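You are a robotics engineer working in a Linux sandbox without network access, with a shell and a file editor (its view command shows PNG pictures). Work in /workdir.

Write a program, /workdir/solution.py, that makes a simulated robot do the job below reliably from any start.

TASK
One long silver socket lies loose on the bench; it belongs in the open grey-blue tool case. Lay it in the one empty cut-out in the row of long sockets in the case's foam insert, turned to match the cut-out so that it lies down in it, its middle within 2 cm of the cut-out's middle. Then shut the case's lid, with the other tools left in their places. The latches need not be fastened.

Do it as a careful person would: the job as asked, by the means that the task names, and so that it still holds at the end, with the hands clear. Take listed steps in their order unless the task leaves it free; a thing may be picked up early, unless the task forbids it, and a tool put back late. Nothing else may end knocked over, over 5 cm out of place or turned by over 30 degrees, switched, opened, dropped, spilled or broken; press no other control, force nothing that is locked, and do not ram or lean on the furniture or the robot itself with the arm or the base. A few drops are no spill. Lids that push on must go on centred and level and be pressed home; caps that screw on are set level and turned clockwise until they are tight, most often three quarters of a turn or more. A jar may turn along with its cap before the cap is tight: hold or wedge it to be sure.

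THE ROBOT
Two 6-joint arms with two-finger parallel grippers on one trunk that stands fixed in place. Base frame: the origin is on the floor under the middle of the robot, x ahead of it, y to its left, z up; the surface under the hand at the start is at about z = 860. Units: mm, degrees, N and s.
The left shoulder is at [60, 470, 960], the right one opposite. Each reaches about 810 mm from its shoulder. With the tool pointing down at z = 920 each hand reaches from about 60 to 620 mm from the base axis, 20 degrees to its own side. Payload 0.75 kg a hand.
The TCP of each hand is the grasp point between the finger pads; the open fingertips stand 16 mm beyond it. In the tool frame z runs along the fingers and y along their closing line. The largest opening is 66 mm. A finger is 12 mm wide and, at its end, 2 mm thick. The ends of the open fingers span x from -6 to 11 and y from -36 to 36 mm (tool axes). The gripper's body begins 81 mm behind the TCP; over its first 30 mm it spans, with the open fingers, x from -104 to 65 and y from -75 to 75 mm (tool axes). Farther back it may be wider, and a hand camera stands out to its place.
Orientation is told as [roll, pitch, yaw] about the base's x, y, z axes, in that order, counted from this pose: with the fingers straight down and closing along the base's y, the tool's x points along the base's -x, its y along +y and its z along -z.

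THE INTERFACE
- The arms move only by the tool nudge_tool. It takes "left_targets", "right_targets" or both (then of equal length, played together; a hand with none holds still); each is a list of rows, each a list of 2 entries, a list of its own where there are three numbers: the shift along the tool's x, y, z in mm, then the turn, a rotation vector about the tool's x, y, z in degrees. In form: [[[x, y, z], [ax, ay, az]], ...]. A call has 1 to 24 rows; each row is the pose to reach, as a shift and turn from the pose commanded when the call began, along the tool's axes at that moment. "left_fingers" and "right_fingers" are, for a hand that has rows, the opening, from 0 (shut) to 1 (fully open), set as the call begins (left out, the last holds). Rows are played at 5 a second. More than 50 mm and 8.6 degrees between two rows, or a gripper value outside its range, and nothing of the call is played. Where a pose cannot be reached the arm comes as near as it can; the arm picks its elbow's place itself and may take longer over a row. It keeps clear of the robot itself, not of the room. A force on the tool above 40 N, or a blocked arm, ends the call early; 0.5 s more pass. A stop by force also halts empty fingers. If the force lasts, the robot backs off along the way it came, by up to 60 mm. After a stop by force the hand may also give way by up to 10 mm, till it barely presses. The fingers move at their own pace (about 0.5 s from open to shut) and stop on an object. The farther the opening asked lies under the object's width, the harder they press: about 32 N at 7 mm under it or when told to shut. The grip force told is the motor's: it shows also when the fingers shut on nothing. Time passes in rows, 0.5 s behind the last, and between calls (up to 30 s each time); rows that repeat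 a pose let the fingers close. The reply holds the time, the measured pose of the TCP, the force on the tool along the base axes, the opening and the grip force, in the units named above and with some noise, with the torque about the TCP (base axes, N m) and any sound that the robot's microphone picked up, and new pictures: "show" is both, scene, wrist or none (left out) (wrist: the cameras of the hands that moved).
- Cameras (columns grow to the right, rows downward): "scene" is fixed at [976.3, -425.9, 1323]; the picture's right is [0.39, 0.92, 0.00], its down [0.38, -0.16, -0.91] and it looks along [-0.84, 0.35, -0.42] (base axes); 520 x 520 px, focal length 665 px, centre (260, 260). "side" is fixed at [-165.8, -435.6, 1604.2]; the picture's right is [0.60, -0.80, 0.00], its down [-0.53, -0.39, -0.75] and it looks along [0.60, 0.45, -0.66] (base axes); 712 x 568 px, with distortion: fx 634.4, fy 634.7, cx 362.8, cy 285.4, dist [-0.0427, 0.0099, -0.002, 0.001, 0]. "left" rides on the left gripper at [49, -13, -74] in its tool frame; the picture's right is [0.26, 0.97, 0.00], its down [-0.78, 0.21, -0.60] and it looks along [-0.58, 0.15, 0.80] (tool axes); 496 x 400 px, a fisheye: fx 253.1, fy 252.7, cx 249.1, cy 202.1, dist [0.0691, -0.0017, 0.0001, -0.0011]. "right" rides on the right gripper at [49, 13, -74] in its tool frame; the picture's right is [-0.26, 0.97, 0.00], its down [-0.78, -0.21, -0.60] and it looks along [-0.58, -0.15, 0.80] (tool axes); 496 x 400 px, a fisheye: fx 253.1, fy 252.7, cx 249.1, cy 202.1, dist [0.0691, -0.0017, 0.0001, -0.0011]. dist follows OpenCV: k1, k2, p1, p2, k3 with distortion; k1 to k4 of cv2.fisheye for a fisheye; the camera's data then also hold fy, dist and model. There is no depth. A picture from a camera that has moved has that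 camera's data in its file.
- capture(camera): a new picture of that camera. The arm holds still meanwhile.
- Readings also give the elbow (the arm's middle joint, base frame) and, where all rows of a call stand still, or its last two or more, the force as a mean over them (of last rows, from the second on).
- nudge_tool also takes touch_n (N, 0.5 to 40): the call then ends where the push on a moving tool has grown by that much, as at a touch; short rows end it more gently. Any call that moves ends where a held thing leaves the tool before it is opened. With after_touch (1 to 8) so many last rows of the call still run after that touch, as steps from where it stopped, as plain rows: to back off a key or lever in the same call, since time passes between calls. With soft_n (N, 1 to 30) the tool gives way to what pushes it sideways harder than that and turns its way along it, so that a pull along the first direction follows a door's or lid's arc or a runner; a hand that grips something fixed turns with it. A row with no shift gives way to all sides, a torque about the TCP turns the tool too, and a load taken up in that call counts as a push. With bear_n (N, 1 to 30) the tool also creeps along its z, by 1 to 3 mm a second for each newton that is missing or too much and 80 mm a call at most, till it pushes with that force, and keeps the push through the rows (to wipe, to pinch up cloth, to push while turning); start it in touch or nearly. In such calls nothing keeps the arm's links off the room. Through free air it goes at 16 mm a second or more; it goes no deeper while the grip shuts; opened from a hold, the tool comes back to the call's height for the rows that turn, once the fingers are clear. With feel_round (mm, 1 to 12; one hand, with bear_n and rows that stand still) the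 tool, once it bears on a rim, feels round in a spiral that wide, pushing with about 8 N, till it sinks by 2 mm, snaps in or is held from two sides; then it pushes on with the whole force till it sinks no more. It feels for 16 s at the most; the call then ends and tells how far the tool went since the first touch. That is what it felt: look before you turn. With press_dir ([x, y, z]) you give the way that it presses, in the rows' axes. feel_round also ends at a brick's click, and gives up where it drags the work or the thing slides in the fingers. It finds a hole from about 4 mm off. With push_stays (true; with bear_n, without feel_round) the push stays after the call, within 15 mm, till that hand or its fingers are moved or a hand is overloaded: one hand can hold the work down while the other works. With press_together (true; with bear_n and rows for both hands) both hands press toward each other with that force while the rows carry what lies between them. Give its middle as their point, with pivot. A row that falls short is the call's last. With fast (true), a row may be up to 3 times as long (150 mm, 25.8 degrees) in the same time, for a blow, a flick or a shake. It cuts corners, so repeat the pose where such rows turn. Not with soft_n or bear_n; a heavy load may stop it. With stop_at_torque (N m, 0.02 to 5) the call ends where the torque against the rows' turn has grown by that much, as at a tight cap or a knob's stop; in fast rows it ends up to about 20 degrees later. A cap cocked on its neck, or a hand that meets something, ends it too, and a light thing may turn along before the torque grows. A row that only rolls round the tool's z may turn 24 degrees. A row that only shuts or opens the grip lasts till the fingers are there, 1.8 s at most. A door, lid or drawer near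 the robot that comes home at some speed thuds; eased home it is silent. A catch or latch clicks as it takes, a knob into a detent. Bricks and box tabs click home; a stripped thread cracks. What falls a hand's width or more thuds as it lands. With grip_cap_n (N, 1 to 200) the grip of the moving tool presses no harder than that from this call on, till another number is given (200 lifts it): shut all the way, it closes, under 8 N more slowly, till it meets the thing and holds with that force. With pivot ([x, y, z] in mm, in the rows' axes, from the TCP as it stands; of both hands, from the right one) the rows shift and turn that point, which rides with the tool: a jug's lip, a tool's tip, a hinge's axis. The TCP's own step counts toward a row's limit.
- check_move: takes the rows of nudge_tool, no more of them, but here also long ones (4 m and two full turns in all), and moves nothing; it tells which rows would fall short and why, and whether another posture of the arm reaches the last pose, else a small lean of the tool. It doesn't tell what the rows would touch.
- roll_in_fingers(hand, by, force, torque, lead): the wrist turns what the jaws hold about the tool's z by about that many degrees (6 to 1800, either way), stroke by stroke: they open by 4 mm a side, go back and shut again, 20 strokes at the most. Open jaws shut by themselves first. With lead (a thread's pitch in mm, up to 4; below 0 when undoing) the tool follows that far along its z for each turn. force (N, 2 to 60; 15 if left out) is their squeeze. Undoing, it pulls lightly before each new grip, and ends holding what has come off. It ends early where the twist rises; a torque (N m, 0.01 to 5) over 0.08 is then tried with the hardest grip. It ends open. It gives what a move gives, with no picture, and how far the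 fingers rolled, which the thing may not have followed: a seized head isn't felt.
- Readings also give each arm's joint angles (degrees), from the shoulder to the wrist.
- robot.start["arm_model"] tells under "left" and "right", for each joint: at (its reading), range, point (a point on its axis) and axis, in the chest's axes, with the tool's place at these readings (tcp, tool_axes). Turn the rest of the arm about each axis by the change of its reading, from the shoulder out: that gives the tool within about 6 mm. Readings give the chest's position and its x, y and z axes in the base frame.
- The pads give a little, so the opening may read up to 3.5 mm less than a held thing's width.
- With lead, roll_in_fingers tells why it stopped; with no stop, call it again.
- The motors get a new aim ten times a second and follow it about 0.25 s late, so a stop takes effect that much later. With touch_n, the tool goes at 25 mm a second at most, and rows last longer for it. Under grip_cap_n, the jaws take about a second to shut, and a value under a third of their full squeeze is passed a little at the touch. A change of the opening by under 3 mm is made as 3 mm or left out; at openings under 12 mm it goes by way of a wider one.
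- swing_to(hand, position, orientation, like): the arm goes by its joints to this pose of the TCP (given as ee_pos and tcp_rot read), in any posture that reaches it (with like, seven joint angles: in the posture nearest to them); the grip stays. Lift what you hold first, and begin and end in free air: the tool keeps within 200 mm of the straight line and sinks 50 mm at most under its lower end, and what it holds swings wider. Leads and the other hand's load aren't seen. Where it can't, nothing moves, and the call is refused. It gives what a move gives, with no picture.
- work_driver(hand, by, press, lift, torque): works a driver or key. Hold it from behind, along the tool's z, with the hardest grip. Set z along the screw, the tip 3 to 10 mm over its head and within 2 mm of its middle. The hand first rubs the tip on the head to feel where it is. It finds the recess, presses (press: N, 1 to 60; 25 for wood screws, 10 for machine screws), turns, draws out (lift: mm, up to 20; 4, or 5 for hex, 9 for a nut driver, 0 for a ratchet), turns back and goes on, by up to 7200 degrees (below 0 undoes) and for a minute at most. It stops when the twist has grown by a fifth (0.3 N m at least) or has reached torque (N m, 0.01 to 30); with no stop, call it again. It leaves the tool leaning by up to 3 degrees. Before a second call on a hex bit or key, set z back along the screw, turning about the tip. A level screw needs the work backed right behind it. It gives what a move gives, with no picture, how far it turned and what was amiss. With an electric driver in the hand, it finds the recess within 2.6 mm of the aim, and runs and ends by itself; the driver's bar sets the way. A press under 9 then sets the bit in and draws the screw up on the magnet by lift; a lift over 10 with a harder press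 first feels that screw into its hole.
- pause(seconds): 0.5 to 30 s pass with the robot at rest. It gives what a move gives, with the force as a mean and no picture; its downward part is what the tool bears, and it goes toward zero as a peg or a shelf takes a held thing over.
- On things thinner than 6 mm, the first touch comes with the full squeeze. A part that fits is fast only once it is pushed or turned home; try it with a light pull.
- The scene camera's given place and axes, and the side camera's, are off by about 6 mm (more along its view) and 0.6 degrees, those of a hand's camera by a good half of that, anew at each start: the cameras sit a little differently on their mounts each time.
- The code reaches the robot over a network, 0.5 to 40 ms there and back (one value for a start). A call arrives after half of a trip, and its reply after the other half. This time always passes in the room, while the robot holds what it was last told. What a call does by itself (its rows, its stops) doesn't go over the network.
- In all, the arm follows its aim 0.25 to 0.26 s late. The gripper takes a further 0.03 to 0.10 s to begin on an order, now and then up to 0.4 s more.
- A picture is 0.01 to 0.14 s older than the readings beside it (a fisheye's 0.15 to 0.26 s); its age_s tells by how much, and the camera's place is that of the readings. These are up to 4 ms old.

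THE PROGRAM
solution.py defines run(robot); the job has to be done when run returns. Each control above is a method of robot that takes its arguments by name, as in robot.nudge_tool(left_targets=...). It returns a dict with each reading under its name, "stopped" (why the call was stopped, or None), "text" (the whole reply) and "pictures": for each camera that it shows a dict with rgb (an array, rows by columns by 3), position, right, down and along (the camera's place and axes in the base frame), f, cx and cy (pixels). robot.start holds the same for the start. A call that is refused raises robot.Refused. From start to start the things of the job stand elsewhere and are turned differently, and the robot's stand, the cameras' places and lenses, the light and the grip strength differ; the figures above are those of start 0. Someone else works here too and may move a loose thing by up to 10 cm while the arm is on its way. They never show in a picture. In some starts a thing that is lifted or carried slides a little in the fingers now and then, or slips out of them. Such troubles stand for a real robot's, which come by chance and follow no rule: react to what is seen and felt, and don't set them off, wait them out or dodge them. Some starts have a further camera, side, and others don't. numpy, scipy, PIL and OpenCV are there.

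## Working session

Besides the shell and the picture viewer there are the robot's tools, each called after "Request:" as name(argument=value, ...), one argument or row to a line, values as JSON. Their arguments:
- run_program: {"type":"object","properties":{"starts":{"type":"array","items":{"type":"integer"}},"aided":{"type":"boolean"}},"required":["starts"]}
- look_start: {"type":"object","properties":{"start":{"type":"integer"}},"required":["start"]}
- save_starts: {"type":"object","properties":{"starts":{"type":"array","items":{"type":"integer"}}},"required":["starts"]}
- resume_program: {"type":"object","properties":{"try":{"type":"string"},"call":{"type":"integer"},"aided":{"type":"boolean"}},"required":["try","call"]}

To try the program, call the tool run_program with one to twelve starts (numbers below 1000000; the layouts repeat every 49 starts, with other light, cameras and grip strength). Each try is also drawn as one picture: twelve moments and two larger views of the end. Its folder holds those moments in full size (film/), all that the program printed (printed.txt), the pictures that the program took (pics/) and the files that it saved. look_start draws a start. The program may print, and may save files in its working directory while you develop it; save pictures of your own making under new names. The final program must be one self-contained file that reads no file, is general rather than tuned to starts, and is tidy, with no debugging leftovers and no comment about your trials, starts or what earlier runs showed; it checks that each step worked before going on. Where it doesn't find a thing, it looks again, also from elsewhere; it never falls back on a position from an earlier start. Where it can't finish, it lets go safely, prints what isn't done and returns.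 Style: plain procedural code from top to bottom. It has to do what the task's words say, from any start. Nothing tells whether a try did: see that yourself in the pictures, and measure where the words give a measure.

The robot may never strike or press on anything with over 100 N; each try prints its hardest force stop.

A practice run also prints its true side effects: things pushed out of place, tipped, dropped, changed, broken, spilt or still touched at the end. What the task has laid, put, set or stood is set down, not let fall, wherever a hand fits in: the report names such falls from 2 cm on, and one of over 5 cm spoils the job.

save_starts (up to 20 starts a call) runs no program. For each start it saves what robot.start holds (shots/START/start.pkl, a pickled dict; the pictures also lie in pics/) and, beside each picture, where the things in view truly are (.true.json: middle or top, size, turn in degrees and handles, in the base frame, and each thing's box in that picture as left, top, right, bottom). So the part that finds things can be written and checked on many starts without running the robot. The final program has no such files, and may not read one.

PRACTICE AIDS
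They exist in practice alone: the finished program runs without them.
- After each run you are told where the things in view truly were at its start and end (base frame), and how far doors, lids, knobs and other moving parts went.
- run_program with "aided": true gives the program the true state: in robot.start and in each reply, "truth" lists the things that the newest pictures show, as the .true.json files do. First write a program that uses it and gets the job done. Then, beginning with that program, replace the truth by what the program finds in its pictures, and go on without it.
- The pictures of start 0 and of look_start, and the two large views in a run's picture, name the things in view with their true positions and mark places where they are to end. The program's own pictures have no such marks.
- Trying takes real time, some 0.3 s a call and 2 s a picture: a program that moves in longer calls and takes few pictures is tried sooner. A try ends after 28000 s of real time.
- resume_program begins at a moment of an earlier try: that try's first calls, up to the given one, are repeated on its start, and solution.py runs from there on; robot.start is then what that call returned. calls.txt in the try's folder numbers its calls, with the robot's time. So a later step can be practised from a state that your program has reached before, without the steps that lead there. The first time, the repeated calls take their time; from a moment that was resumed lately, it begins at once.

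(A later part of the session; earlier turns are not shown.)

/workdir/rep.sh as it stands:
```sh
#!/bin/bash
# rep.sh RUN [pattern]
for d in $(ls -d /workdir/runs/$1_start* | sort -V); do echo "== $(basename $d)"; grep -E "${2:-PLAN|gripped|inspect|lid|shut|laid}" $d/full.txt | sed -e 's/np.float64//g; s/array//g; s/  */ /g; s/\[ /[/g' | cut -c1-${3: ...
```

Request:
run_program(
  starts=[127,176,274,323,372,101,150],
)

```text
start 127: the program ran to its end; ended at 240 s after 129 calls; force stops 0; side effects: none; picture: runs/024_start127/film.png
truly, at the start (base frame, mm): 10 mm deep socket middle [385.0, 150.0, 867.0], turned -90.0 degrees; tool case foam top [402.0, -12.0, 874.0], turned -33.0 degrees; tool case lid middle [453.0, 66.0, 933.0], turned to 105.0 degrees (shut 0.0, open 105.0); tool case left latch middle [416.0, 96.0, 1006.0], turned to 80.0 degrees (shut 0.0, open 80.0); tool case right latch middle [496.0, 44.0, 1006.0], turned to 80.0 degrees (shut 0.0, open 80.0); 12 mm deep socket middle [335.0, 5.0, 874.0], turned -33.0 degrees; 11 mm deep socket middle [356.0, -8.0, 874.0], turned -33.0 degrees; 13 mm deep socket middle [313.0, 20.0, 875.0], turned -33.0 degrees; spinner handle middle [400.0, 31.0, 877.0], turned -123.0 degrees; 9 mm deep socket middle [401.0, -38.0, 872.0], turned -34.0 degrees; tee handle head middle [373.0, 23.0, 875.0], slid to -0.0 (shut 0.0, open 47.0); sliding tee handle middle [373.0, 23.0, 872.0], turned -33.0 degrees; 8 mm deep socket middle [423.0, -52.0, 872.0], turned -34.0 degrees; tool case middle [401.0, -13.0, 872.0], turned -33.0 degrees; 7 mm deep socket middle [445.0, -67.0, 872.0], turned -33.0 degrees; 6 mm deep socket middle [467.0, -81.0, 872.0], turned -33.0 degrees
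truly, at the end (base frame, mm): 10 mm deep socket middle [379.0, -25.0, 873.0], turned -32.0 degrees; tool case foam top [403.0, -14.0, 874.0], turned -32.0 degrees; tool case lid middle [403.0, -14.0, 904.0], turned to -0.0 degrees (shut 0.0, open 105.0); parts tray middle [600.0, 435.0, 870.0], turned -94.0 degrees; tool case right latch middle [405.0, -100.0, 890.0], turned to 79.8 degrees (shut 0.0, open 80.0); tool case left latch middle [324.0, -48.0, 890.0], turned to 79.8 degrees (shut 0.0, open 80.0)
truly, parts that move: tool case lid turns from 0 (shut) to 105 (open) degrees: 105 at the start, -0 to 105 on the way, -0 at the end; tool case left latch turns from 0 (shut) to 80 (open) degrees: 80 at the start, 79.8 to 80 on the way, 79.8 at the end; tool case right latch turns from 0 (shut) to 80 (open) degrees: 80 at the start, 79.8 to 80 on the way, 79.8 at the end; tee handle head slides from 0 (shut) to 47 (open) mm: -0 at the start, -0 to -0 on the way, -0 at the end; universal joint tip turns from 0 (shut) to 40 (open) degrees: 0 at the start, 0 to 0 on the way, 0 at the end; universal joint cross turns from 0 (shut) to 40 (open) degrees: 0 at the start, 0 to 0 on the way, -0 at the end; breaker bar head turns from 0 (shut) to 90 (open) degrees: -0 at the start, -0 to -0 on the way, -0 at the end; ratchet drive square turns from 0 (shut) to 360 (open) degrees: -0 at the start, -0 to -0 on the way, -0 at the end

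start 176: the program ran to its end; ended at 233 s after 130 calls; force stops 0; side effects: none; picture: runs/024_start176/film.png
truly, at the start (base frame, mm): 10 mm deep socket middle [385.0, 150.0, 867.0], turned -90.0 degrees; tool case foam top [402.0, -12.0, 874.0], turned -33.0 degrees; tool case lid middle [453.0, 66.0, 933.0], turned to 105.0 degrees (shut 0.0, open 105.0); tool case left latch middle [416.0, 96.0, 1006.0], turned to 80.0 degrees (shut 0.0, open 80.0); tool case right latch middle [496.0, 44.0, 1006.0], turned to 80.0 degrees (shut 0.0, open 80.0); 12 mm deep socket middle [335.0, 5.0, 874.0], turned -33.0 degrees; 11 mm deep socket middle [356.0, -8.0, 874.0], turned -33.0 degrees; 13 mm deep socket middle [313.0, 20.0, 875.0], turned -33.0 degrees; spinner handle middle [400.0, 31.0, 877.0], turned -123.0 degrees; 9 mm deep socket middle [401.0, -38.0, 872.0], turned -34.0 degrees; tee handle head middle [373.0, 23.0, 875.0], slid to -0.0 (shut 0.0, open 47.0); sliding tee handle middle [373.0, 23.0, 872.0], turned -33.0 degrees; 8 mm deep socket middle [423.0, -52.0, 872.0], turned -34.0 degrees; tool case middle [401.0, -13.0, 872.0], turned -33.0 degrees; 7 mm deep socket middle [445.0, -67.0, 872.0], turned -33.0 degrees; 6 mm deep socket middle [467.0, -81.0, 872.0], turned -33.0 degrees
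truly, at the end (base frame, mm): 10 mm deep socket middle [370.0, -35.0, 873.0], turned -29.0 degrees; tool case foam top [392.0, -22.0, 874.0], turned -29.0 degrees; tool case lid middle [392.0, -22.0, 904.0], turned to -0.0 degrees (shut 0.0, open 105.0); parts tray middle [600.0, 435.0, 870.0], turned -94.0 degrees; tool case right latch middle [399.0, -108.0, 890.0], turned to 79.7 degrees (shut 0.0, open 80.0); tool case left latch middle [315.0, -62.0, 890.0], turned to 79.7 degrees (shut 0.0, open 80.0)
truly, parts that move: tool case lid turns from 0 (shut) to 105 (open) degrees: 105 at the start, -0 to 105 on the way, -0 at the end; tool case left latch turns from 0 (shut) to 80 (open) degrees: 80 at the start, 79.7 to 80 on the way, 79.7 at the end; tool case right latch turns from 0 (shut) to 80 (open) degrees: 80 at the start, 79.7 to 80 on the way, 79.7 at the end; tee handle head slides from 0 (shut) to 47 (open) mm: -0 at the start, -0 to -0 on the way, -0 at the end; universal joint tip turns from 0 (shut) to 40 (open) degrees: 0 at the start, 0 to 0 on the way, 0 at the end; universal joint cross turns from 0 (shut) to 40 (open) degrees: 0 at the start, 0 to 0 on the way, -0 at the end; ratchet drive square turns from 0 (shut) to 360 (open) degrees: -0 at the start, -0 to -0 on the way, -0 at the end; breaker bar head turns from 0 (shut) to 90 (open) degrees: -0 at the start, -0 to -0 on the way, -0 at the end

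start 274: the program ran to its end; ended at 243 s after 135 calls; force stops 0; side effects: none; picture: runs/024_start274/film.png
truly, at the start (base frame, mm): 10 mm deep socket middle [385.0, 150.0, 867.0], turned -90.0 degrees; tool case foam top [402.0, -12.0, 874.0], turned -33.0 degrees; tool case lid middle [453.0, 66.0, 933.0], turned to 105.0 degrees (shut 0.0, open 105.0); tool case left latch middle [416.0, 96.0, 1006.0], turned to 80.0 degrees (shut 0.0, open 80.0); tool case right latch middle [496.0, 44.0, 1006.0], turned to 80.0 degrees (shut 0.0, open 80.0); 12 mm deep socket middle [335.0, 5.0, 874.0], turned -33.0 degrees; 11 mm deep socket middle [356.0, -8.0, 874.0], turned -33.0 degrees; spinner handle middle [400.0, 31.0, 877.0], turned -123.0 degrees; 13 mm deep socket middle [313.0, 20.0, 875.0], turned -33.0 degrees; 9 mm deep socket middle [401.0, -38.0, 872.0], turned -34.0 degrees; tee handle head middle [373.0, 23.0, 875.0], slid to -0.0 (shut 0.0, open 47.0); sliding tee handle middle [373.0, 23.0, 872.0], turned -33.0 degrees; 8 mm deep socket middle [423.0, -52.0, 872.0], turned -34.0 degrees; tool case middle [401.0, -14.0, 872.0], turned -33.0 degrees; 7 mm deep socket middle [445.0, -67.0, 872.0], turned -33.0 degrees; 6 mm deep socket middle [467.0, -82.0, 872.0], turned -33.0 degrees
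truly, at the end (base frame, mm): 10 mm deep socket middle [372.0, -34.0, 873.0], turned -28.0 degrees; tool case foam top [394.0, -21.0, 874.0], turned -28.0 degrees; tool case lid middle [394.0, -21.0, 904.0], turned to -0.0 degrees (shut 0.0, open 105.0); parts tray middle [600.0, 435.0, 870.0], turned -94.0 degrees; tool case right latch middle [403.0, -106.0, 890.0], turned to 79.5 degrees (shut 0.0, open 80.0); tool case left latch middle [318.0, -61.0, 890.0], turned to 79.5 degrees (shut 0.0, open 80.0)
truly, parts that move: tool case lid turns from 0 (shut) to 105 (open) degrees: 105 at the start, -0 to 105 on the way, -0 at the end; tool case left latch turns from 0 (shut) to 80 (open) degrees: 80 at the start, 79.5 to 80 on the way, 79.5 at the end; tool case right latch turns from 0 (shut) to 80 (open) degrees: 80 at the start, 79.5 to 80 on the way, 79.5 at the end; tee handle head slides from 0 (shut) to 47 (open) mm: -0 at the start, -0 to -0 on the way, -0 at the end; universal joint tip turns from 0 (shut) to 40 (open) degrees: 0 at the start, 0 to 0 on the way, 0 at the end; universal joint cross turns from 0 (shut) to 40 (open) degrees: 0 at the start, 0 to 0 on the way, -0 at the end; breaker bar head turns from 0 (shut) to 90 (open) degrees: -0 at the start, -0 to -0 on the way, -0 at the end; ratchet drive square turns from 0 (shut) to 360 (open) degrees: -0 at the start, -0 to -0 on the way, -0 at the end

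start 323: the program ran to its end; ended at 222 s after 128 calls; force stops 0; side effects: none; picture: runs/024_start323/film.png
truly, at the start (base frame, mm): 10 mm deep socket middle [385.0, 150.0, 867.0], turned -90.0 degrees; tool case foam top [402.0, -12.0, 874.0], turned -33.0 degrees; tool case lid middle [453.0, 66.0, 933.0], turned to 105.0 degrees (shut 0.0, open 105.0); tool case left latch middle [416.0, 96.0, 1006.0], turned to 80.0 degrees (shut 0.0, open 80.0); tool case right latch middle [496.0, 44.0, 1006.0], turned to 80.0 degrees (shut 0.0, open 80.0); 12 mm deep socket middle [335.0, 5.0, 874.0], turned -33.0 degrees; 11 mm deep socket middle [356.0, -8.0, 874.0], turned -33.0 degrees; 13 mm deep socket middle [313.0, 20.0, 875.0], turned -33.0 degrees; spinner handle middle [400.0, 31.0, 877.0], turned -123.0 degrees; 9 mm deep socket middle [401.0, -38.0, 872.0], turned -34.0 degrees; tee handle head middle [373.0, 23.0, 875.0], slid to -0.0 (shut 0.0, open 47.0); 8 mm deep socket middle [423.0, -52.0, 872.0], turned -34.0 degrees; sliding tee handle middle [373.0, 23.0, 872.0], turned -33.0 degrees; tool case middle [401.0, -14.0, 872.0], turned -33.0 degrees; 7 mm deep socket middle [445.0, -67.0, 872.0], turned -33.0 degrees; 6 mm deep socket middle [467.0, -82.0, 872.0], turned -33.0 degrees
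truly, at the end (base frame, mm): 10 mm deep socket middle [375.0, -23.0, 873.0], turned -33.0 degrees; tool case foam top [400.0, -12.0, 874.0], turned -33.0 degrees; tool case lid middle [400.0, -12.0, 904.0], turned to -0.0 degrees (shut 0.0, open 105.0); parts tray middle [600.0, 435.0, 870.0], turned -94.0 degrees; tool case right latch middle [401.0, -98.0, 890.0], turned to 79.9 degrees (shut 0.0, open 80.0)
truly, parts that move: tool case lid turns from 0 (shut) to 105 (open) degrees: 105 at the start, -0 to 105 on the way, -0 at the end; tool case left latch turns from 0 (shut) to 80 (open) degrees: 80 at the start, 79.9 to 80 on the way, 79.9 at the end; tool case right latch turns from 0 (shut) to 80 (open) degrees: 80 at the start, 79.9 to 80 on the way, 79.9 at the end; tee handle head slides from 0 (shut) to 47 (open) mm: -0 at the start, -0 to -0 on the way, -0 at the end; universal joint tip turns from 0 (shut) to 40 (open) degrees: 0 at the start, 0 to 0 on the way, 0 at the end; universal joint cross turns from 0 (shut) to 40 (open) degrees: 0 at the start, 0 to 0 on the way, -0 at the end; breaker bar head turns from 0 (shut) to 90 (open) degrees: -0 at the start, -0 to -0 on the way, -0 at the end

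start 372: the program ran to its end; ended at 222 s after 123 calls; force stops 0; side effects: none; picture: runs/024_start372/film.png
truly, at the start (base frame, mm): 10 mm deep socket middle [385.0, 150.0, 867.0], turned -90.0 degrees; tool case foam top [402.0, -12.0, 874.0], turned -33.0 degrees; tool case lid middle [453.0, 66.0, 933.0], turned to 105.0 degrees (shut 0.0, open 105.0); tool case left latch middle [416.0, 96.0, 1006.0], turned to 80.0 degrees (shut 0.0, open 80.0); 12 mm deep socket middle [335.0, 5.0, 874.0], turned -33.0 degrees; 11 mm deep socket middle [356.0, -8.0, 874.0], turned -33.0 degrees; 13 mm deep socket middle [313.0, 20.0, 875.0], turned -33.0 degrees; tool case right latch middle [496.0, 44.0, 1006.0], turned to 80.0 degrees (shut 0.0, open 80.0); 9 mm deep socket middle [401.0, -38.0, 872.0], turned -34.0 degrees; 8 mm deep socket middle [423.0, -52.0, 872.0], turned -34.0 degrees; tee handle head middle [373.0, 23.0, 875.0], slid to -0.0 (shut 0.0, open 47.0); sliding tee handle middle [373.0, 23.0, 872.0], turned -33.0 degrees; tool case middle [401.0, -13.0, 872.0], turned -33.0 degrees; spinner handle middle [400.0, 31.0, 877.0], turned -123.0 degrees; 7 mm deep socket middle [445.0, -67.0, 872.0], turned -33.0 degrees; 6 mm deep socket middle [467.0, -81.0, 872.0], turned -33.0 degrees
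truly, at the end (base frame, mm): 10 mm deep socket middle [373.0, -32.0, 873.0], turned -29.0 degrees; tool case foam top [396.0, -19.0, 874.0], turned -29.0 degrees; tool case lid middle [396.0, -19.0, 904.0], turned to -0.0 degrees (shut 0.0, open 105.0); parts tray middle [600.0, 435.0, 870.0], turned -94.0 degrees; tool case right latch middle [403.0, -104.0, 890.0], turned to 79.5 degrees (shut 0.0, open 80.0); tool case left latch middle [319.0, -58.0, 890.0], turned to 79.5 degrees (shut 0.0, open 80.0)
truly, parts that move: tool case lid turns from 0 (shut) to 105 (open) degrees: 105 at the start, -0 to 105 on the way, -0 at the end; tool case left latch turns from 0 (shut) to 80 (open) degrees: 80 at the start, 79.5 to 80 on the way, 79.5 at the end; tool case right latch turns from 0 (shut) to 80 (open) degrees: 80 at the start, 79.5 to 80 on the way, 79.5 at the end; tee handle head slides from 0 (shut) to 47 (open) mm: -0 at the start, -0 to -0 on the way, -0 at the end; universal joint tip turns from 0 (shut) to 40 (open) degrees: 0 at the start, 0 to 0 on the way, 0 at the end; universal joint cross turns from 0 (shut) to 40 (open) degrees: 0 at the start, 0 to 0 on the way, -0 at the end; breaker bar head turns from 0 (shut) to 90 (open) degrees: -0 at the start, -0 to -0 on the way, -0 at the end; ratchet drive square turns from 0 (shut) to 360 (open) degrees: -0 at the start, -0 to -0 on the way, -0 at the end

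start 101: the program ran to its end; ended at 236 s after 128 calls; force stops 0; side effects: none; picture: runs/024_start101/film.png
truly, at the start (base frame, mm): 10 mm deep socket middle [335.0, 100.0, 867.0], turned -90.0 degrees; tool case foam top [395.0, -88.0, 874.0], turned -13.0 degrees; tool case lid middle [415.0, 3.0, 933.0], turned to 105.0 degrees (shut 0.0, open 105.0); tool case left latch middle [370.0, 18.0, 1006.0], turned to 80.0 degrees (shut 0.0, open 80.0); tool case right latch middle [463.0, -3.0, 1006.0], turned to 80.0 degrees (shut 0.0, open 80.0); 12 mm deep socket middle [326.0, -95.0, 874.0], turned -13.0 degrees; 11 mm deep socket middle [350.0, -101.0, 874.0], turned -13.0 degrees; 13 mm deep socket middle [300.0, -90.0, 875.0], turned -13.0 degrees; tee handle head middle [356.0, -66.0, 875.0], slid to -0.0 (shut 0.0, open 47.0); 9 mm deep socket middle [403.0, -113.0, 872.0], turned -13.0 degrees; sliding tee handle middle [356.0, -66.0, 872.0], turned -13.0 degrees; spinner handle middle [378.0, -49.0, 877.0], turned -103.0 degrees; 8 mm deep socket middle [429.0, -118.0, 872.0], turned -13.0 degrees; tool case middle [395.0, -90.0, 872.0], turned -13.0 degrees; 7 mm deep socket middle [455.0, -124.0, 872.0], turned -12.0 degrees; 6 mm deep socket middle [481.0, -130.0, 872.0], turned -12.0 degrees
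truly, at the end (base frame, mm): 10 mm deep socket middle [375.0, -105.0, 873.0], turned -11.0 degrees; tool case foam top [394.0, -87.0, 874.0], turned -11.0 degrees; tool case lid middle [394.0, -87.0, 904.0], turned to -0.0 degrees (shut 0.0, open 105.0); tool case left latch middle [332.0, -147.0, 890.0], turned to 79.5 degrees (shut 0.0, open 80.0); parts tray middle [550.0, 385.0, 870.0], turned -94.0 degrees; tool case right latch middle [427.0, -166.0, 890.0], turned to 79.5 degrees (shut 0.0, open 80.0); 11 mm deep socket middle [350.0, -100.0, 874.0], turned -11.0 degrees; 12 mm deep socket middle [323.0, -95.0, 874.0], turned -11.0 degrees; 9 mm deep socket middle [401.0, -111.0, 872.0], turned -11.0 degrees; 13 mm deep socket middle [299.0, -90.0, 875.0], turned -11.0 degrees; 8 mm deep socket middle [428.0, -116.0, 872.0], turned -11.0 degrees; 7 mm deep socket middle [453.0, -121.0, 872.0], turned -12.0 degrees; 6 mm deep socket middle [479.0, -126.0, 872.0], turned -11.0 degrees; tool case middle [393.0, -88.0, 872.0], turned -11.0 degrees; microfibre cloth middle [620.0, -561.0, 866.0], its own corners [[508.0, -482.0, 863.0], [534.0, -655.0, 863.0], [731.0, -638.0, 864.0], [706.0, -453.0, 863.0]], 95% lying open
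truly, parts that move: tool case lid turns from 0 (shut) to 105 (open) degrees: 105 at the start, -0 to 105 on the way, -0 at the end; tool case left latch turns from 0 (shut) to 80 (open) degrees: 80 at the start, 79.5 to 80 on the way, 79.5 at the end; tool case right latch turns from 0 (shut) to 80 (open) degrees: 80 at the start, 79.5 to 80 on the way, 79.5 at the end; tee handle head slides from 0 (shut) to 47 (open) mm: -0 at the start, -0 to -0 on the way, -0 at the end; universal joint cross turns from 0 (shut) to 40 (open) degrees: 0 at the start, 0 to 0 on the way, -0 at the end; breaker bar head turns from 0 (shut) to 90 (open) degrees: -0 at the start, -0 to -0 on the way, -0 at the end; universal joint tip turns from 0 (shut) to 40 (open) degrees: 0 at the start, 0 to 0 on the way, 0 at the end

start 150: the program ran to its end; ended at 241 s after 126 calls; force stops 0; side effects: none; picture: runs/024_start150/film.png
truly, at the start (base frame, mm): 10 mm deep socket middle [335.0, 100.0, 867.0], turned -90.0 degrees; tool case foam top [395.0, -88.0, 874.0], turned -13.0 degrees; tool case lid middle [415.0, 3.0, 933.0], turned to 105.0 degrees (shut 0.0, open 105.0); tool case left latch middle [370.0, 18.0, 1006.0], turned to 80.0 degrees (shut 0.0, open 80.0); tool case right latch middle [463.0, -3.0, 1006.0], turned to 80.0 degrees (shut 0.0, open 80.0); 12 mm deep socket middle [326.0, -95.0, 874.0], turned -13.0 degrees; 13 mm deep socket middle [300.0, -90.0, 875.0], turned -13.0 degrees; 11 mm deep socket middle [350.0, -101.0, 874.0], turned -13.0 degrees; spinner handle middle [378.0, -48.0, 877.0], turned -103.0 degrees; 9 mm deep socket middle [403.0, -113.0, 872.0], turned -13.0 degrees; tee handle head middle [356.0, -65.0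, 875.0], slid to -0.0 (shut 0.0, open 47.0); sliding tee handle middle [356.0, -65.0, 872.0], turned -13.0 degrees; 8 mm deep socket middle [429.0, -118.0, 872.0], turned -13.0 degrees; tool case middle [395.0, -90.0, 872.0], turned -13.0 degrees; 7 mm deep socket middle [455.0, -124.0, 872.0], turned -12.0 degrees; 6 mm deep socket middle [481.0, -130.0, 872.0], turned -12.0 degrees
truly, at the end (base frame, mm): 10 mm deep socket middle [377.0, -105.0, 873.0], turned -12.0 degrees; tool case foam top [395.0, -85.0, 874.0], turned -12.0 degrees; tool case lid middle [395.0, -85.0, 904.0], turned to -0.0 degrees (shut 0.0, open 105.0); tool case left latch middle [334.0, -145.0, 890.0], turned to 79.6 degrees (shut 0.0, open 80.0); tool case right latch middle [427.0, -165.0, 890.0], turned to 79.6 degrees (shut 0.0, open 80.0); 11 mm deep socket middle [351.0, -99.0, 874.0], turned -12.0 degrees; 9 mm deep socket middle [403.0, -110.0, 872.0], turned -12.0 degrees; 12 mm deep socket middle [326.0, -93.0, 874.0], turned -12.0 degrees; 8 mm deep socket middle [429.0, -115.0, 872.0], turned -12.0 degrees; 13 mm deep socket middle [299.0, -88.0, 875.0], turned -12.0 degrees; 7 mm deep socket middle [454.0, -121.0, 872.0], turned -12.0 degrees; 6 mm deep socket middle [480.0, -126.0, 872.0], turned -12.0 degrees; tool case middle [395.0, -87.0, 872.0], turned -12.0 degrees; tee handle head middle [356.0, -63.0, 875.0], slid to -0.0 (shut 0.0, open 47.0); microfibre cloth middle [620.0, -560.0, 866.0], its own corners [[508.0, -482.0, 863.0], [534.0, -655.0, 863.0], [731.0, -638.0, 864.0], [706.0, -453.0, 863.0]], 95% lying open; sliding tee handle middle [356.0, -63.0, 872.0], turned -12.0 degrees
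truly, parts that move: tool case lid turns from 0 (shut) to 105 (open) degrees: 105 at the start, -0 to 105 on the way, -0 at the end; tool case left latch turns from 0 (shut) to 80 (open) degrees: 80 at the start, 79.6 to 80 on the way, 79.6 at the end; tool case right latch turns from 0 (shut) to 80 (open) degrees: 80 at the start, 79.6 to 80 on the way, 79.6 at the end; tee handle head slides from 0 (shut) to 47 (open) mm: -0 at the start, -0 to -0 on the way, -0 at the end; universal joint cross turns from 0 (shut) to 40 (open) degrees: 0 at the start, 0 to 0 on the way, -0 at the end; universal joint tip turns from 0 (shut) to 40 (open) degrees: 0 at the start, 0 to 0 on the way, 0 at the end; breaker bar head turns from 0 (shut) to 90 (open) degrees: -0 at the start, -0 to -0 on the way, -0 at the end
```

```bash
cd /workdir && ls && wc -l src/* && cat build.sh && ./rep.sh 024 "PLAN|gripped|slot|STOPPED" | head -60
```

```text
build.sh
cal.py
cal.txt
camsum.py
dev.py
enum1.py
exp1.py
exp2.py
exp3.py
exp4.py
exp5.py
exp6.py
extra_case.py
extra_drop.py
extra_moved.py
extra_stop.py
fit1.py
fits.pkl
last.sh
lib0.py
mont.py
old
pics
rep.sh
runs
shots
show.py
solution.py
src
start0
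summ.py
t1.py
t10.py
t11.py
t12.py
t13.py
t14.py
t15.py
t16.py
t17.py
t18.py
t19.py
t2.py
t20.py
t21.py
t22.py
t23.py
t24.py
t25.py
t26.py
t27.py
t28.py
t29.py
t3.py
t30.py
t31.py
t4.py
t5.py
t6.py
t7.py
t8.py
t9.py
tile.py
v
vis0.py
   36 src/a_head.py
   76 src/b_geom.py
  117 src/c_move.py
   90 src/d_plan.py
   33 src/dbg.py
  203 src/e_vis.py
  265 src/f_find.py
  118 src/g_choose.py
  113 src/h_survey.py
  220 src/i_work.py
   82 src/j_lid.py
   69 src/k_run.py
 1422 total
#!/bin/bash
cd /workdir; cat src/[a-z]_*.py src/dbg.py > solution.py; echo "$1" >> solution.py; python -m pyflakes solution.py 2>/dev/null | head; python -c "import ast;ast.parse(open('solution.py').read())"
== 024_start101
[9] PLAN left 107 True [289. 100. 867.] -89,-20,0 -90,-20,0 edge 234.0
[11] gripped 49.6 [-1.7 1.5 5.2]
[11] PLAN right 43 False None -0,-30,10 78,-30,0 edge 234.0
[14] gripped 13.4 [-1.2 2.8 11.6]
[19] slot -3 1.41 shift -0.4 [-26.5 25.5 -26.5 26. -26. 26. ] aside 2.0 eye [-126.3 -3. 206.6]
[20] slot -1 1.0 shift 0.2 [-24.5 27. -25. 27. -24.5 26.5] aside -2.0 eye [88.5 -56.1 211.4]
== 024_start127
[9] PLAN left 106 True [425. 220. 867.] 88,45,0 10,5,0 edge 280.0
[11] gripped 49.5 [7.7 -2.7 12.4]
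[11] PLAN left 27 False None -79,0,0 56,0,-15 edge 280.0
[14] gripped 13.5 [-0.4 -0.2 9. ]
[20] slot -2 1.09 shift -0.2 [-24.5 26.5 -24.5 27.5 -24.5 26.5] aside -3.8 eye [147.7 -58.4 167.2]
[21] slot -1 1.03 shift 0.0 [-26. 26.5 -26. 26. -25.5 26.5] aside 0.6 eye [-125.9 -21.7 206. ]
== 024_start150
[9] PLAN left 103 True [287. 100. 867.] -90,-20,0 -90,-15,0 edge 232.0
[11] gripped 49.6 [0.8 -0.5 11.1]
[11] PLAN right 39 False None 1,-30,10 78,-30,0 edge 232.0
[14] gripped 13.3 [-0.1 4.6 11.9]
[19] slot -2 1.17 shift -0.4 [-26.5 26. -26. 26.5 -26. 26. ] aside 2.2 eye [-128.1 -14.3 207.2]
[20] slot 0 1.0 shift -0.6 [-26. 25.5 -26. 26.5 -25. 26. ] aside -1.0 eye [77.2 -20.1 226.2]
== 024_start176
[9] PLAN left 108 True [419. 220. 867.] 91,45,0 10,5,0 edge 274.0
[11] gripped 49.4 [8.2 -3. 8.7]
[11] PLAN left 27 False None -79,0,0 56,0,-15 edge 274.0
[14] gripped 13.3 [0.2 -0.6 9.1]
[20] slot -1 1.0 shift 0.8 [-24. 27.5 -24.5 27. -24.5 26. ] aside -2.6 eye [149.4 -51. 172.1]
[21] slot 0 1.0 shift 0.6 [-24.5 26.5 -25.5 26. -25. 26. ] aside 1.7 eye [-124.6 -26.4 202.9]
== 024_start274
[9] PLAN left 108 True [421. 220. 867.] 91,45,0 10,5,0 edge 276.0
[11] gripped 49.5 [10.2 -0.9 9.8]
[11] PLAN left 28 False None -79,0,0 56,0,-15 edge 276.0
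[14] gripped 13.3 [-0. 3.1 9.1]
[20] slot 0 1.0 shift -0.2 [-25. 26.5 -25. 27. -24.5 26.5] aside -0.9 eye [126.1 -48.3 189.1]
[21] slot 0 1.0 shift -0.1 [-25.5 26. -25.5 26.5 -25.5 26. ] aside 2.7 eye [-128.1 -24. 203.6]
== 024_start323
[10] PLAN left 106 True [417. 220. 867.] -89,-40,0 -170,-5,0 edge 272.0
[12] gripped 49.7 [-2.7 1.2 8.9]
[12] PLAN left 27 False None -80,0,0 56,-0,-15 edge 272.0
[15] gripped 13.5 [0.8 4. 9. ]
[21] slot 0 1.0 shift -0.1 [-25. 26.5 -25. 27. -24.5 26. ] aside -3.6 eye [148.2 -50.3 174.9]
[22] slot 0 1.0 shift -0.6 [-26. 25.5 -25.5 26.5 -25.5 26. ] aside 0.9 eye [-122.5 -25. 206.6]
== 024_start372
[9] PLAN left 107 True [425. 220. 867.] 90,45,0 10,5,0 edge 280.0
[11] gripped 49.8 [7.3 -1.6 11.5]
[11] PLAN left 27 False None -80,0,0 56,0,-15 edge 280.0
[14] gripped 13.3 [-0.8 -2.3 9. ]
[20] slot -1 1.1 shift -0.8 [-25. 26.5 -24. 27.5 -24. 26.5] aside -3.7 eye [147.2 -55.8 170.2]
[21] slot -1 1.04 shift -0.9 [-26. 25.5 -25.5 26.5 -25. 26.5] aside 1.0 eye [-122. -25.4 201.4]
```

```bash
cd /workdir && cat src/a_*.py src/b_*.py src/c_*.py
```

```text
"""Lay the loose long socket in its cut-out in the tool case, then shut the lid.

Lengths are in mm and angles in degrees. A pose is a pair (position, rotation matrix).
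The case frame has its origin on the bench under the middle of the case, x along the
row of sockets, y toward the hinge and z up.
"""
import itertools

import cv2
import numpy as np
from scipy.spatial.transform import Rotation

HANDS = ("left", "right")
BENCH_Z = 860.0
UP = np.array([0.0, 0.0, 1.0])

# The arms.
SHOULDER = {"left": np.array([60.0, 470.0, 960.0]), "right": np.array([60.0, -470.0, 960.0])}
UPPER_ARM, UPPER_ARM_BEND, FOREARM, WRIST_TO_TCP = 305.8, 11.2, 300.0, 199.7
JOINT_LOW = np.array([-120.0, -70.0, 50.0, -110.0, 15.0, -168.0])
JOINT_HIGH = np.array([120.0, 66.0, 150.0, 110.0, 122.0, 168.0])
READ_ZERO = np.diag([-1.0, 1.0, -1.0])
FULL_OPENING, TIP = 66.0, 16.0

# The socket and the case.
SOCKET_LENGTH, SOCKET_RADIUS = 50.0, 7.0
CASE_HALF = np.array([112.6, 54.2])
FLOOR_Z, FOAM_Z, RIM_Z = 6.0, 13.3, 24.6
HINGE = np.array([0.0, 59.5, 23.0])
LID_OPEN, LID_LENGTH, LID_DEPTH = 105.0, 116.5, 22.0


class GiveUp(Exception):
    """The job cannot be finished."""


# ---------------------------------------------------------------- geometry

def turn(axis, degrees):
    """Rotation matrices about x, y or z for one angle or an array of angles."""
    angle = np.radians(degrees)
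    i, j = {"x": (1, 2), "y": (2, 0), "z": (0, 1)}[axis]
    rot = np.zeros(np.shape(angle) + (3, 3))
    rot[..., 3 - i - j, 3 - i - j] = 1.0
    rot[..., i, i] = rot[..., j, j] = np.cos(angle)
    rot[..., j, i] = np.sin(angle)
    rot[..., i, j] = -np.sin(angle)
    return rot


def from_rotvec(degrees):
    return Rotation.from_rotvec(degrees, degrees=True).as_matrix()


def to_rotvec(rot):
    return Rotation.from_matrix(rot).as_rotvec(degrees=True)


def unit(vectors):
    return vectors / (np.linalg.norm(vectors, axis=-1, keepdims=True) + 1e-9)


def heading(vector):
    return np.degrees(np.arctan2(vector[..., 1], vector[..., 0]))


def wrap(degrees, period=360.0):
    return (degrees + period / 2) % period - period / 2


def lattice(*values):
    return np.array(list(itertools.product(*values)), float)


def box_distance(points, low, high):
    beyond = np.maximum(np.subtract(low, points), np.subtract(points, high))
    return np.linalg.norm(np.maximum(beyond, 0), axis=-1) + np.minimum(beyond.max(-1), 0)


def tool_down(yaw, pitch=0.0, roll=0.0):
    """Fingers down with the tool's x toward yaw; pitch leans the wrist that way, roll to its right."""
    return turn("z", yaw) @ turn("x", roll) @ turn("y", pitch) @ np.diag([1.0, -1.0, -1.0])


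def forward(hand, joints):
    """TCP, tool rotation and elbow for joint angles."""
    q = np.moveaxis(joints, -1, 0)
    waist = turn("z", q[0])
    elbow = SHOULDER[hand] + UPPER_ARM * (waist @ turn("y", q[1] + UPPER_ARM_BEND))[..., 2]
    forearm = waist @ turn("y", q[1] + q[2])
    rot = forearm @ turn("z", q[3]) @ turn("y", q[4]) @ turn("z", q[5])
    return elbow + FOREARM * forearm[..., 2] + WRIST_TO_TCP * rot[..., 2], rot, elbow


def inverse(hand, position, rot):
    """Elbow-up joint angles for tool poses; a pose that is too far gives a straight arm."""
    wrist = position - WRIST_TO_TCP * rot[..., 2] - SHOULDER[hand]
    cosine = ((wrist ** 2).sum(-1) - UPPER_ARM ** 2 - FOREARM ** 2) / (2 * UPPER_ARM * FOREARM)
    bend = np.arccos(np.clip(cosine, -1, 1))
    upper = np.degrees(np.arctan2(np.hypot(wrist[..., 0], wrist[..., 1]), wrist[..., 2])
                       - np.arctan2(FOREARM * np.sin(bend), UPPER_ARM + FOREARM * np.cos(bend)))
    bend, waist = np.degrees(bend), heading(wrist)
    rest = np.swapaxes(turn("z", waist) @ turn("y", upper + bend), -1, -2) @ rot
    return np.stack([waist, upper - UPPER_ARM_BEND, bend + UPPER_ARM_BEND, heading(rest[..., 2]),
                     np.degrees(np.arccos(np.clip(rest[..., 2, 2], -1, 1))),
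                     np.degrees(np.arctan2(rest[..., 2, 1], -rest[..., 2, 0]))], -1)


def in_range(joints, slack=0.0):
    return ((joints >= JOINT_LOW - slack) & (joints <= JOINT_HIGH + slack)).all(-1)


# ---------------------------------------------------------------- moving the arms

def new_state(robot):
    """Everything that is known about the robot and the things.

    belief holds, for each arm, the errors of its six joint readings and of its camera's place, and then
    the x, y and yaw of the case; doubt is the covariance. lag is how far friction leaves each joint
    above its command after a move down, and after a move up.
    """
    spread = [1.0, 1.0, 1.0, 2.5, 2.5, 2.5, 3.0, 3.0, 5.0] * 2 + [1000.0] * 3
    lag = [[0.2, 2.3, 0.7, 0.25, 0.3, 0.3], [-0.2, 0.2, 0.1, -0.25, -0.3, -0.3]]
    return {"robot": robot, "reading": robot.start, "belief": np.zeros(21), "doubt": np.diag(np.square(spread)),
            "command": {}, "lag": {hand: np.array(lag) for hand in HANDS}, "lens": {},
            "looked": {hand: [] for hand in HANDS}, "sightings": {hand: 0 for hand in HANDS},
            "case": None, "empty": None, "lid": LID_OPEN, "edge": None}


def arm_errors(belief, hand):
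    first = 9 * HANDS.index(hand)
    return belief[first:first + 6], belief[first + 6:first + 9]


def reported_pose(state, hand):
    reading = state["reading"]
    rot = Rotation.from_euler("xyz", reading[hand + "_tcp_rot"], degrees=True).as_matrix()
    return np.array(reading[hand + "_ee_pos"], float), rot @ READ_ZERO


def read_joints(state, hand):
    return inverse(hand, *reported_pose(state, hand)) + arm_errors(state["belief"], hand)[0]


def read_pose(state, hand):
    return forward(hand, read_joints(state, hand))[:2]


def opening(state, hand):
    return state["reading"][hand + "_gripper_width"]


def swing(state, hand, joints):
    """Go by the joints through free air; this also makes the commanded pose known."""
    joints = joints - arm_errors(state["belief"], hand)[0]
    position, rot, _ = forward(hand, joints)
    mirror = -1 if hand == "left" else 1
    like = [mirror * joints[0], joints[1], 0.0, joints[2], mirror * joints[3], joints[4], mirror * joints[5]]
    angles = Rotation.from_matrix(rot @ READ_ZERO).as_euler("xyz", degrees=True)
    state["reading"] = state["robot"].swing_to(hand=hand, position=position.tolist(),
                                               orientation=angles.tolist(), like=[float(q) for q in like])
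    state["command"][hand] = joints


def play(state, hand, commands, width=None):
    """Play commanded joint angles as rows. False if the robot ended the move early."""
    rows = [state["command"][hand]]
    for command in commands:
        (here, facing, _), (there, toward, _) = forward(hand, rows[-1]), forward(hand, command)
        count = 1 + int(max(np.linalg.norm(there - here) / 45, np.linalg.norm(to_rotvec(facing.T @ toward)) / 8))
        rows.extend(np.linspace(rows[-1], command, count + 1)[1:])
    for first in range(1, len(rows), 24):
        origin, axes, _ = forward(hand, rows[first - 1])
        chunk = np.array(rows[first:first + 24])
        positions, rots, _ = forward(hand, chunk)
        call = {hand + "_targets": np.stack([(positions - origin) @ axes, to_rotvec(axes.T @ rots)], 1).tolist()}
        if width is not None:
            call[hand + "_fingers"] = width / FULL_OPENING
        state["reading"] = state["robot"].nudge_tool(**call)
        state["command"][hand] = chunk[-1]
        if state["reading"]["stopped"]:
            debug("STOPPED", state["reading"]["stopped"], [f.name for f in __import__("traceback").extract_stack()][-5:-1])
            swing(state, hand, read_joints(state, hand))
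            return False
    return True


def set_fingers(state, hand, width):
    """Open or shut the fingers to a width, with the arm at rest."""
    return play(state, hand, [state["command"][hand]] * 3, width)


def follow(state, hand, route, step=35.0, width=None, learn=True):
    """Run through joint waypoints, commanding each joint ahead by what its friction makes it lag."""
    lag, command = state["lag"][hand], state["command"][hand]
    error = arm_errors(state["belief"], hand)[0]
    before = read_joints(state, hand)
    commands = []
    for waypoint in route:
        samples = forward(hand, np.linspace(before, waypoint, 6))
        length = np.linalg.norm(np.diff(samples[0], axis=0), axis=1).sum()
        angle = 5 * np.linalg.norm(to_rotvec(samples[1][0].T @ samples[1][1]))
        change = waypoint - before
        for joints in np.linspace(before, waypoint, 2 + int(max(length / step, angle / 7)))[1:]:
            command = np.where(np.abs(change) > 0.06, joints - error - np.where(change > 0, lag[1], lag[0]), command)
            commands.append(command)
        before = waypoint
    done = play(state, hand, commands + [command], width)
    if done and learn:
        for joint in np.flatnonzero(np.abs(change) > 0.06):
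            way = int(change[joint] > 0)
            miss = (read_joints(state, hand) - error - command - lag[way])[joint]
            lag[way, joint] += 0.5 * np.clip(miss, -0.8, 0.8)
    return done


def settle(state, hand, position, rot, tolerance=2.0, step=20.0):
    """Make a short move and correct it until the TCP is read within the tolerance."""
    goal = inverse(hand, position, rot)
    if not in_range(goal, 6.0):
        return False
    for _ in range(6):
        if not follow(state, hand, [goal], step):
            return False
        if np.linalg.norm(read_pose(state, hand)[0] - position) < tolerance:
            break
    return True
```

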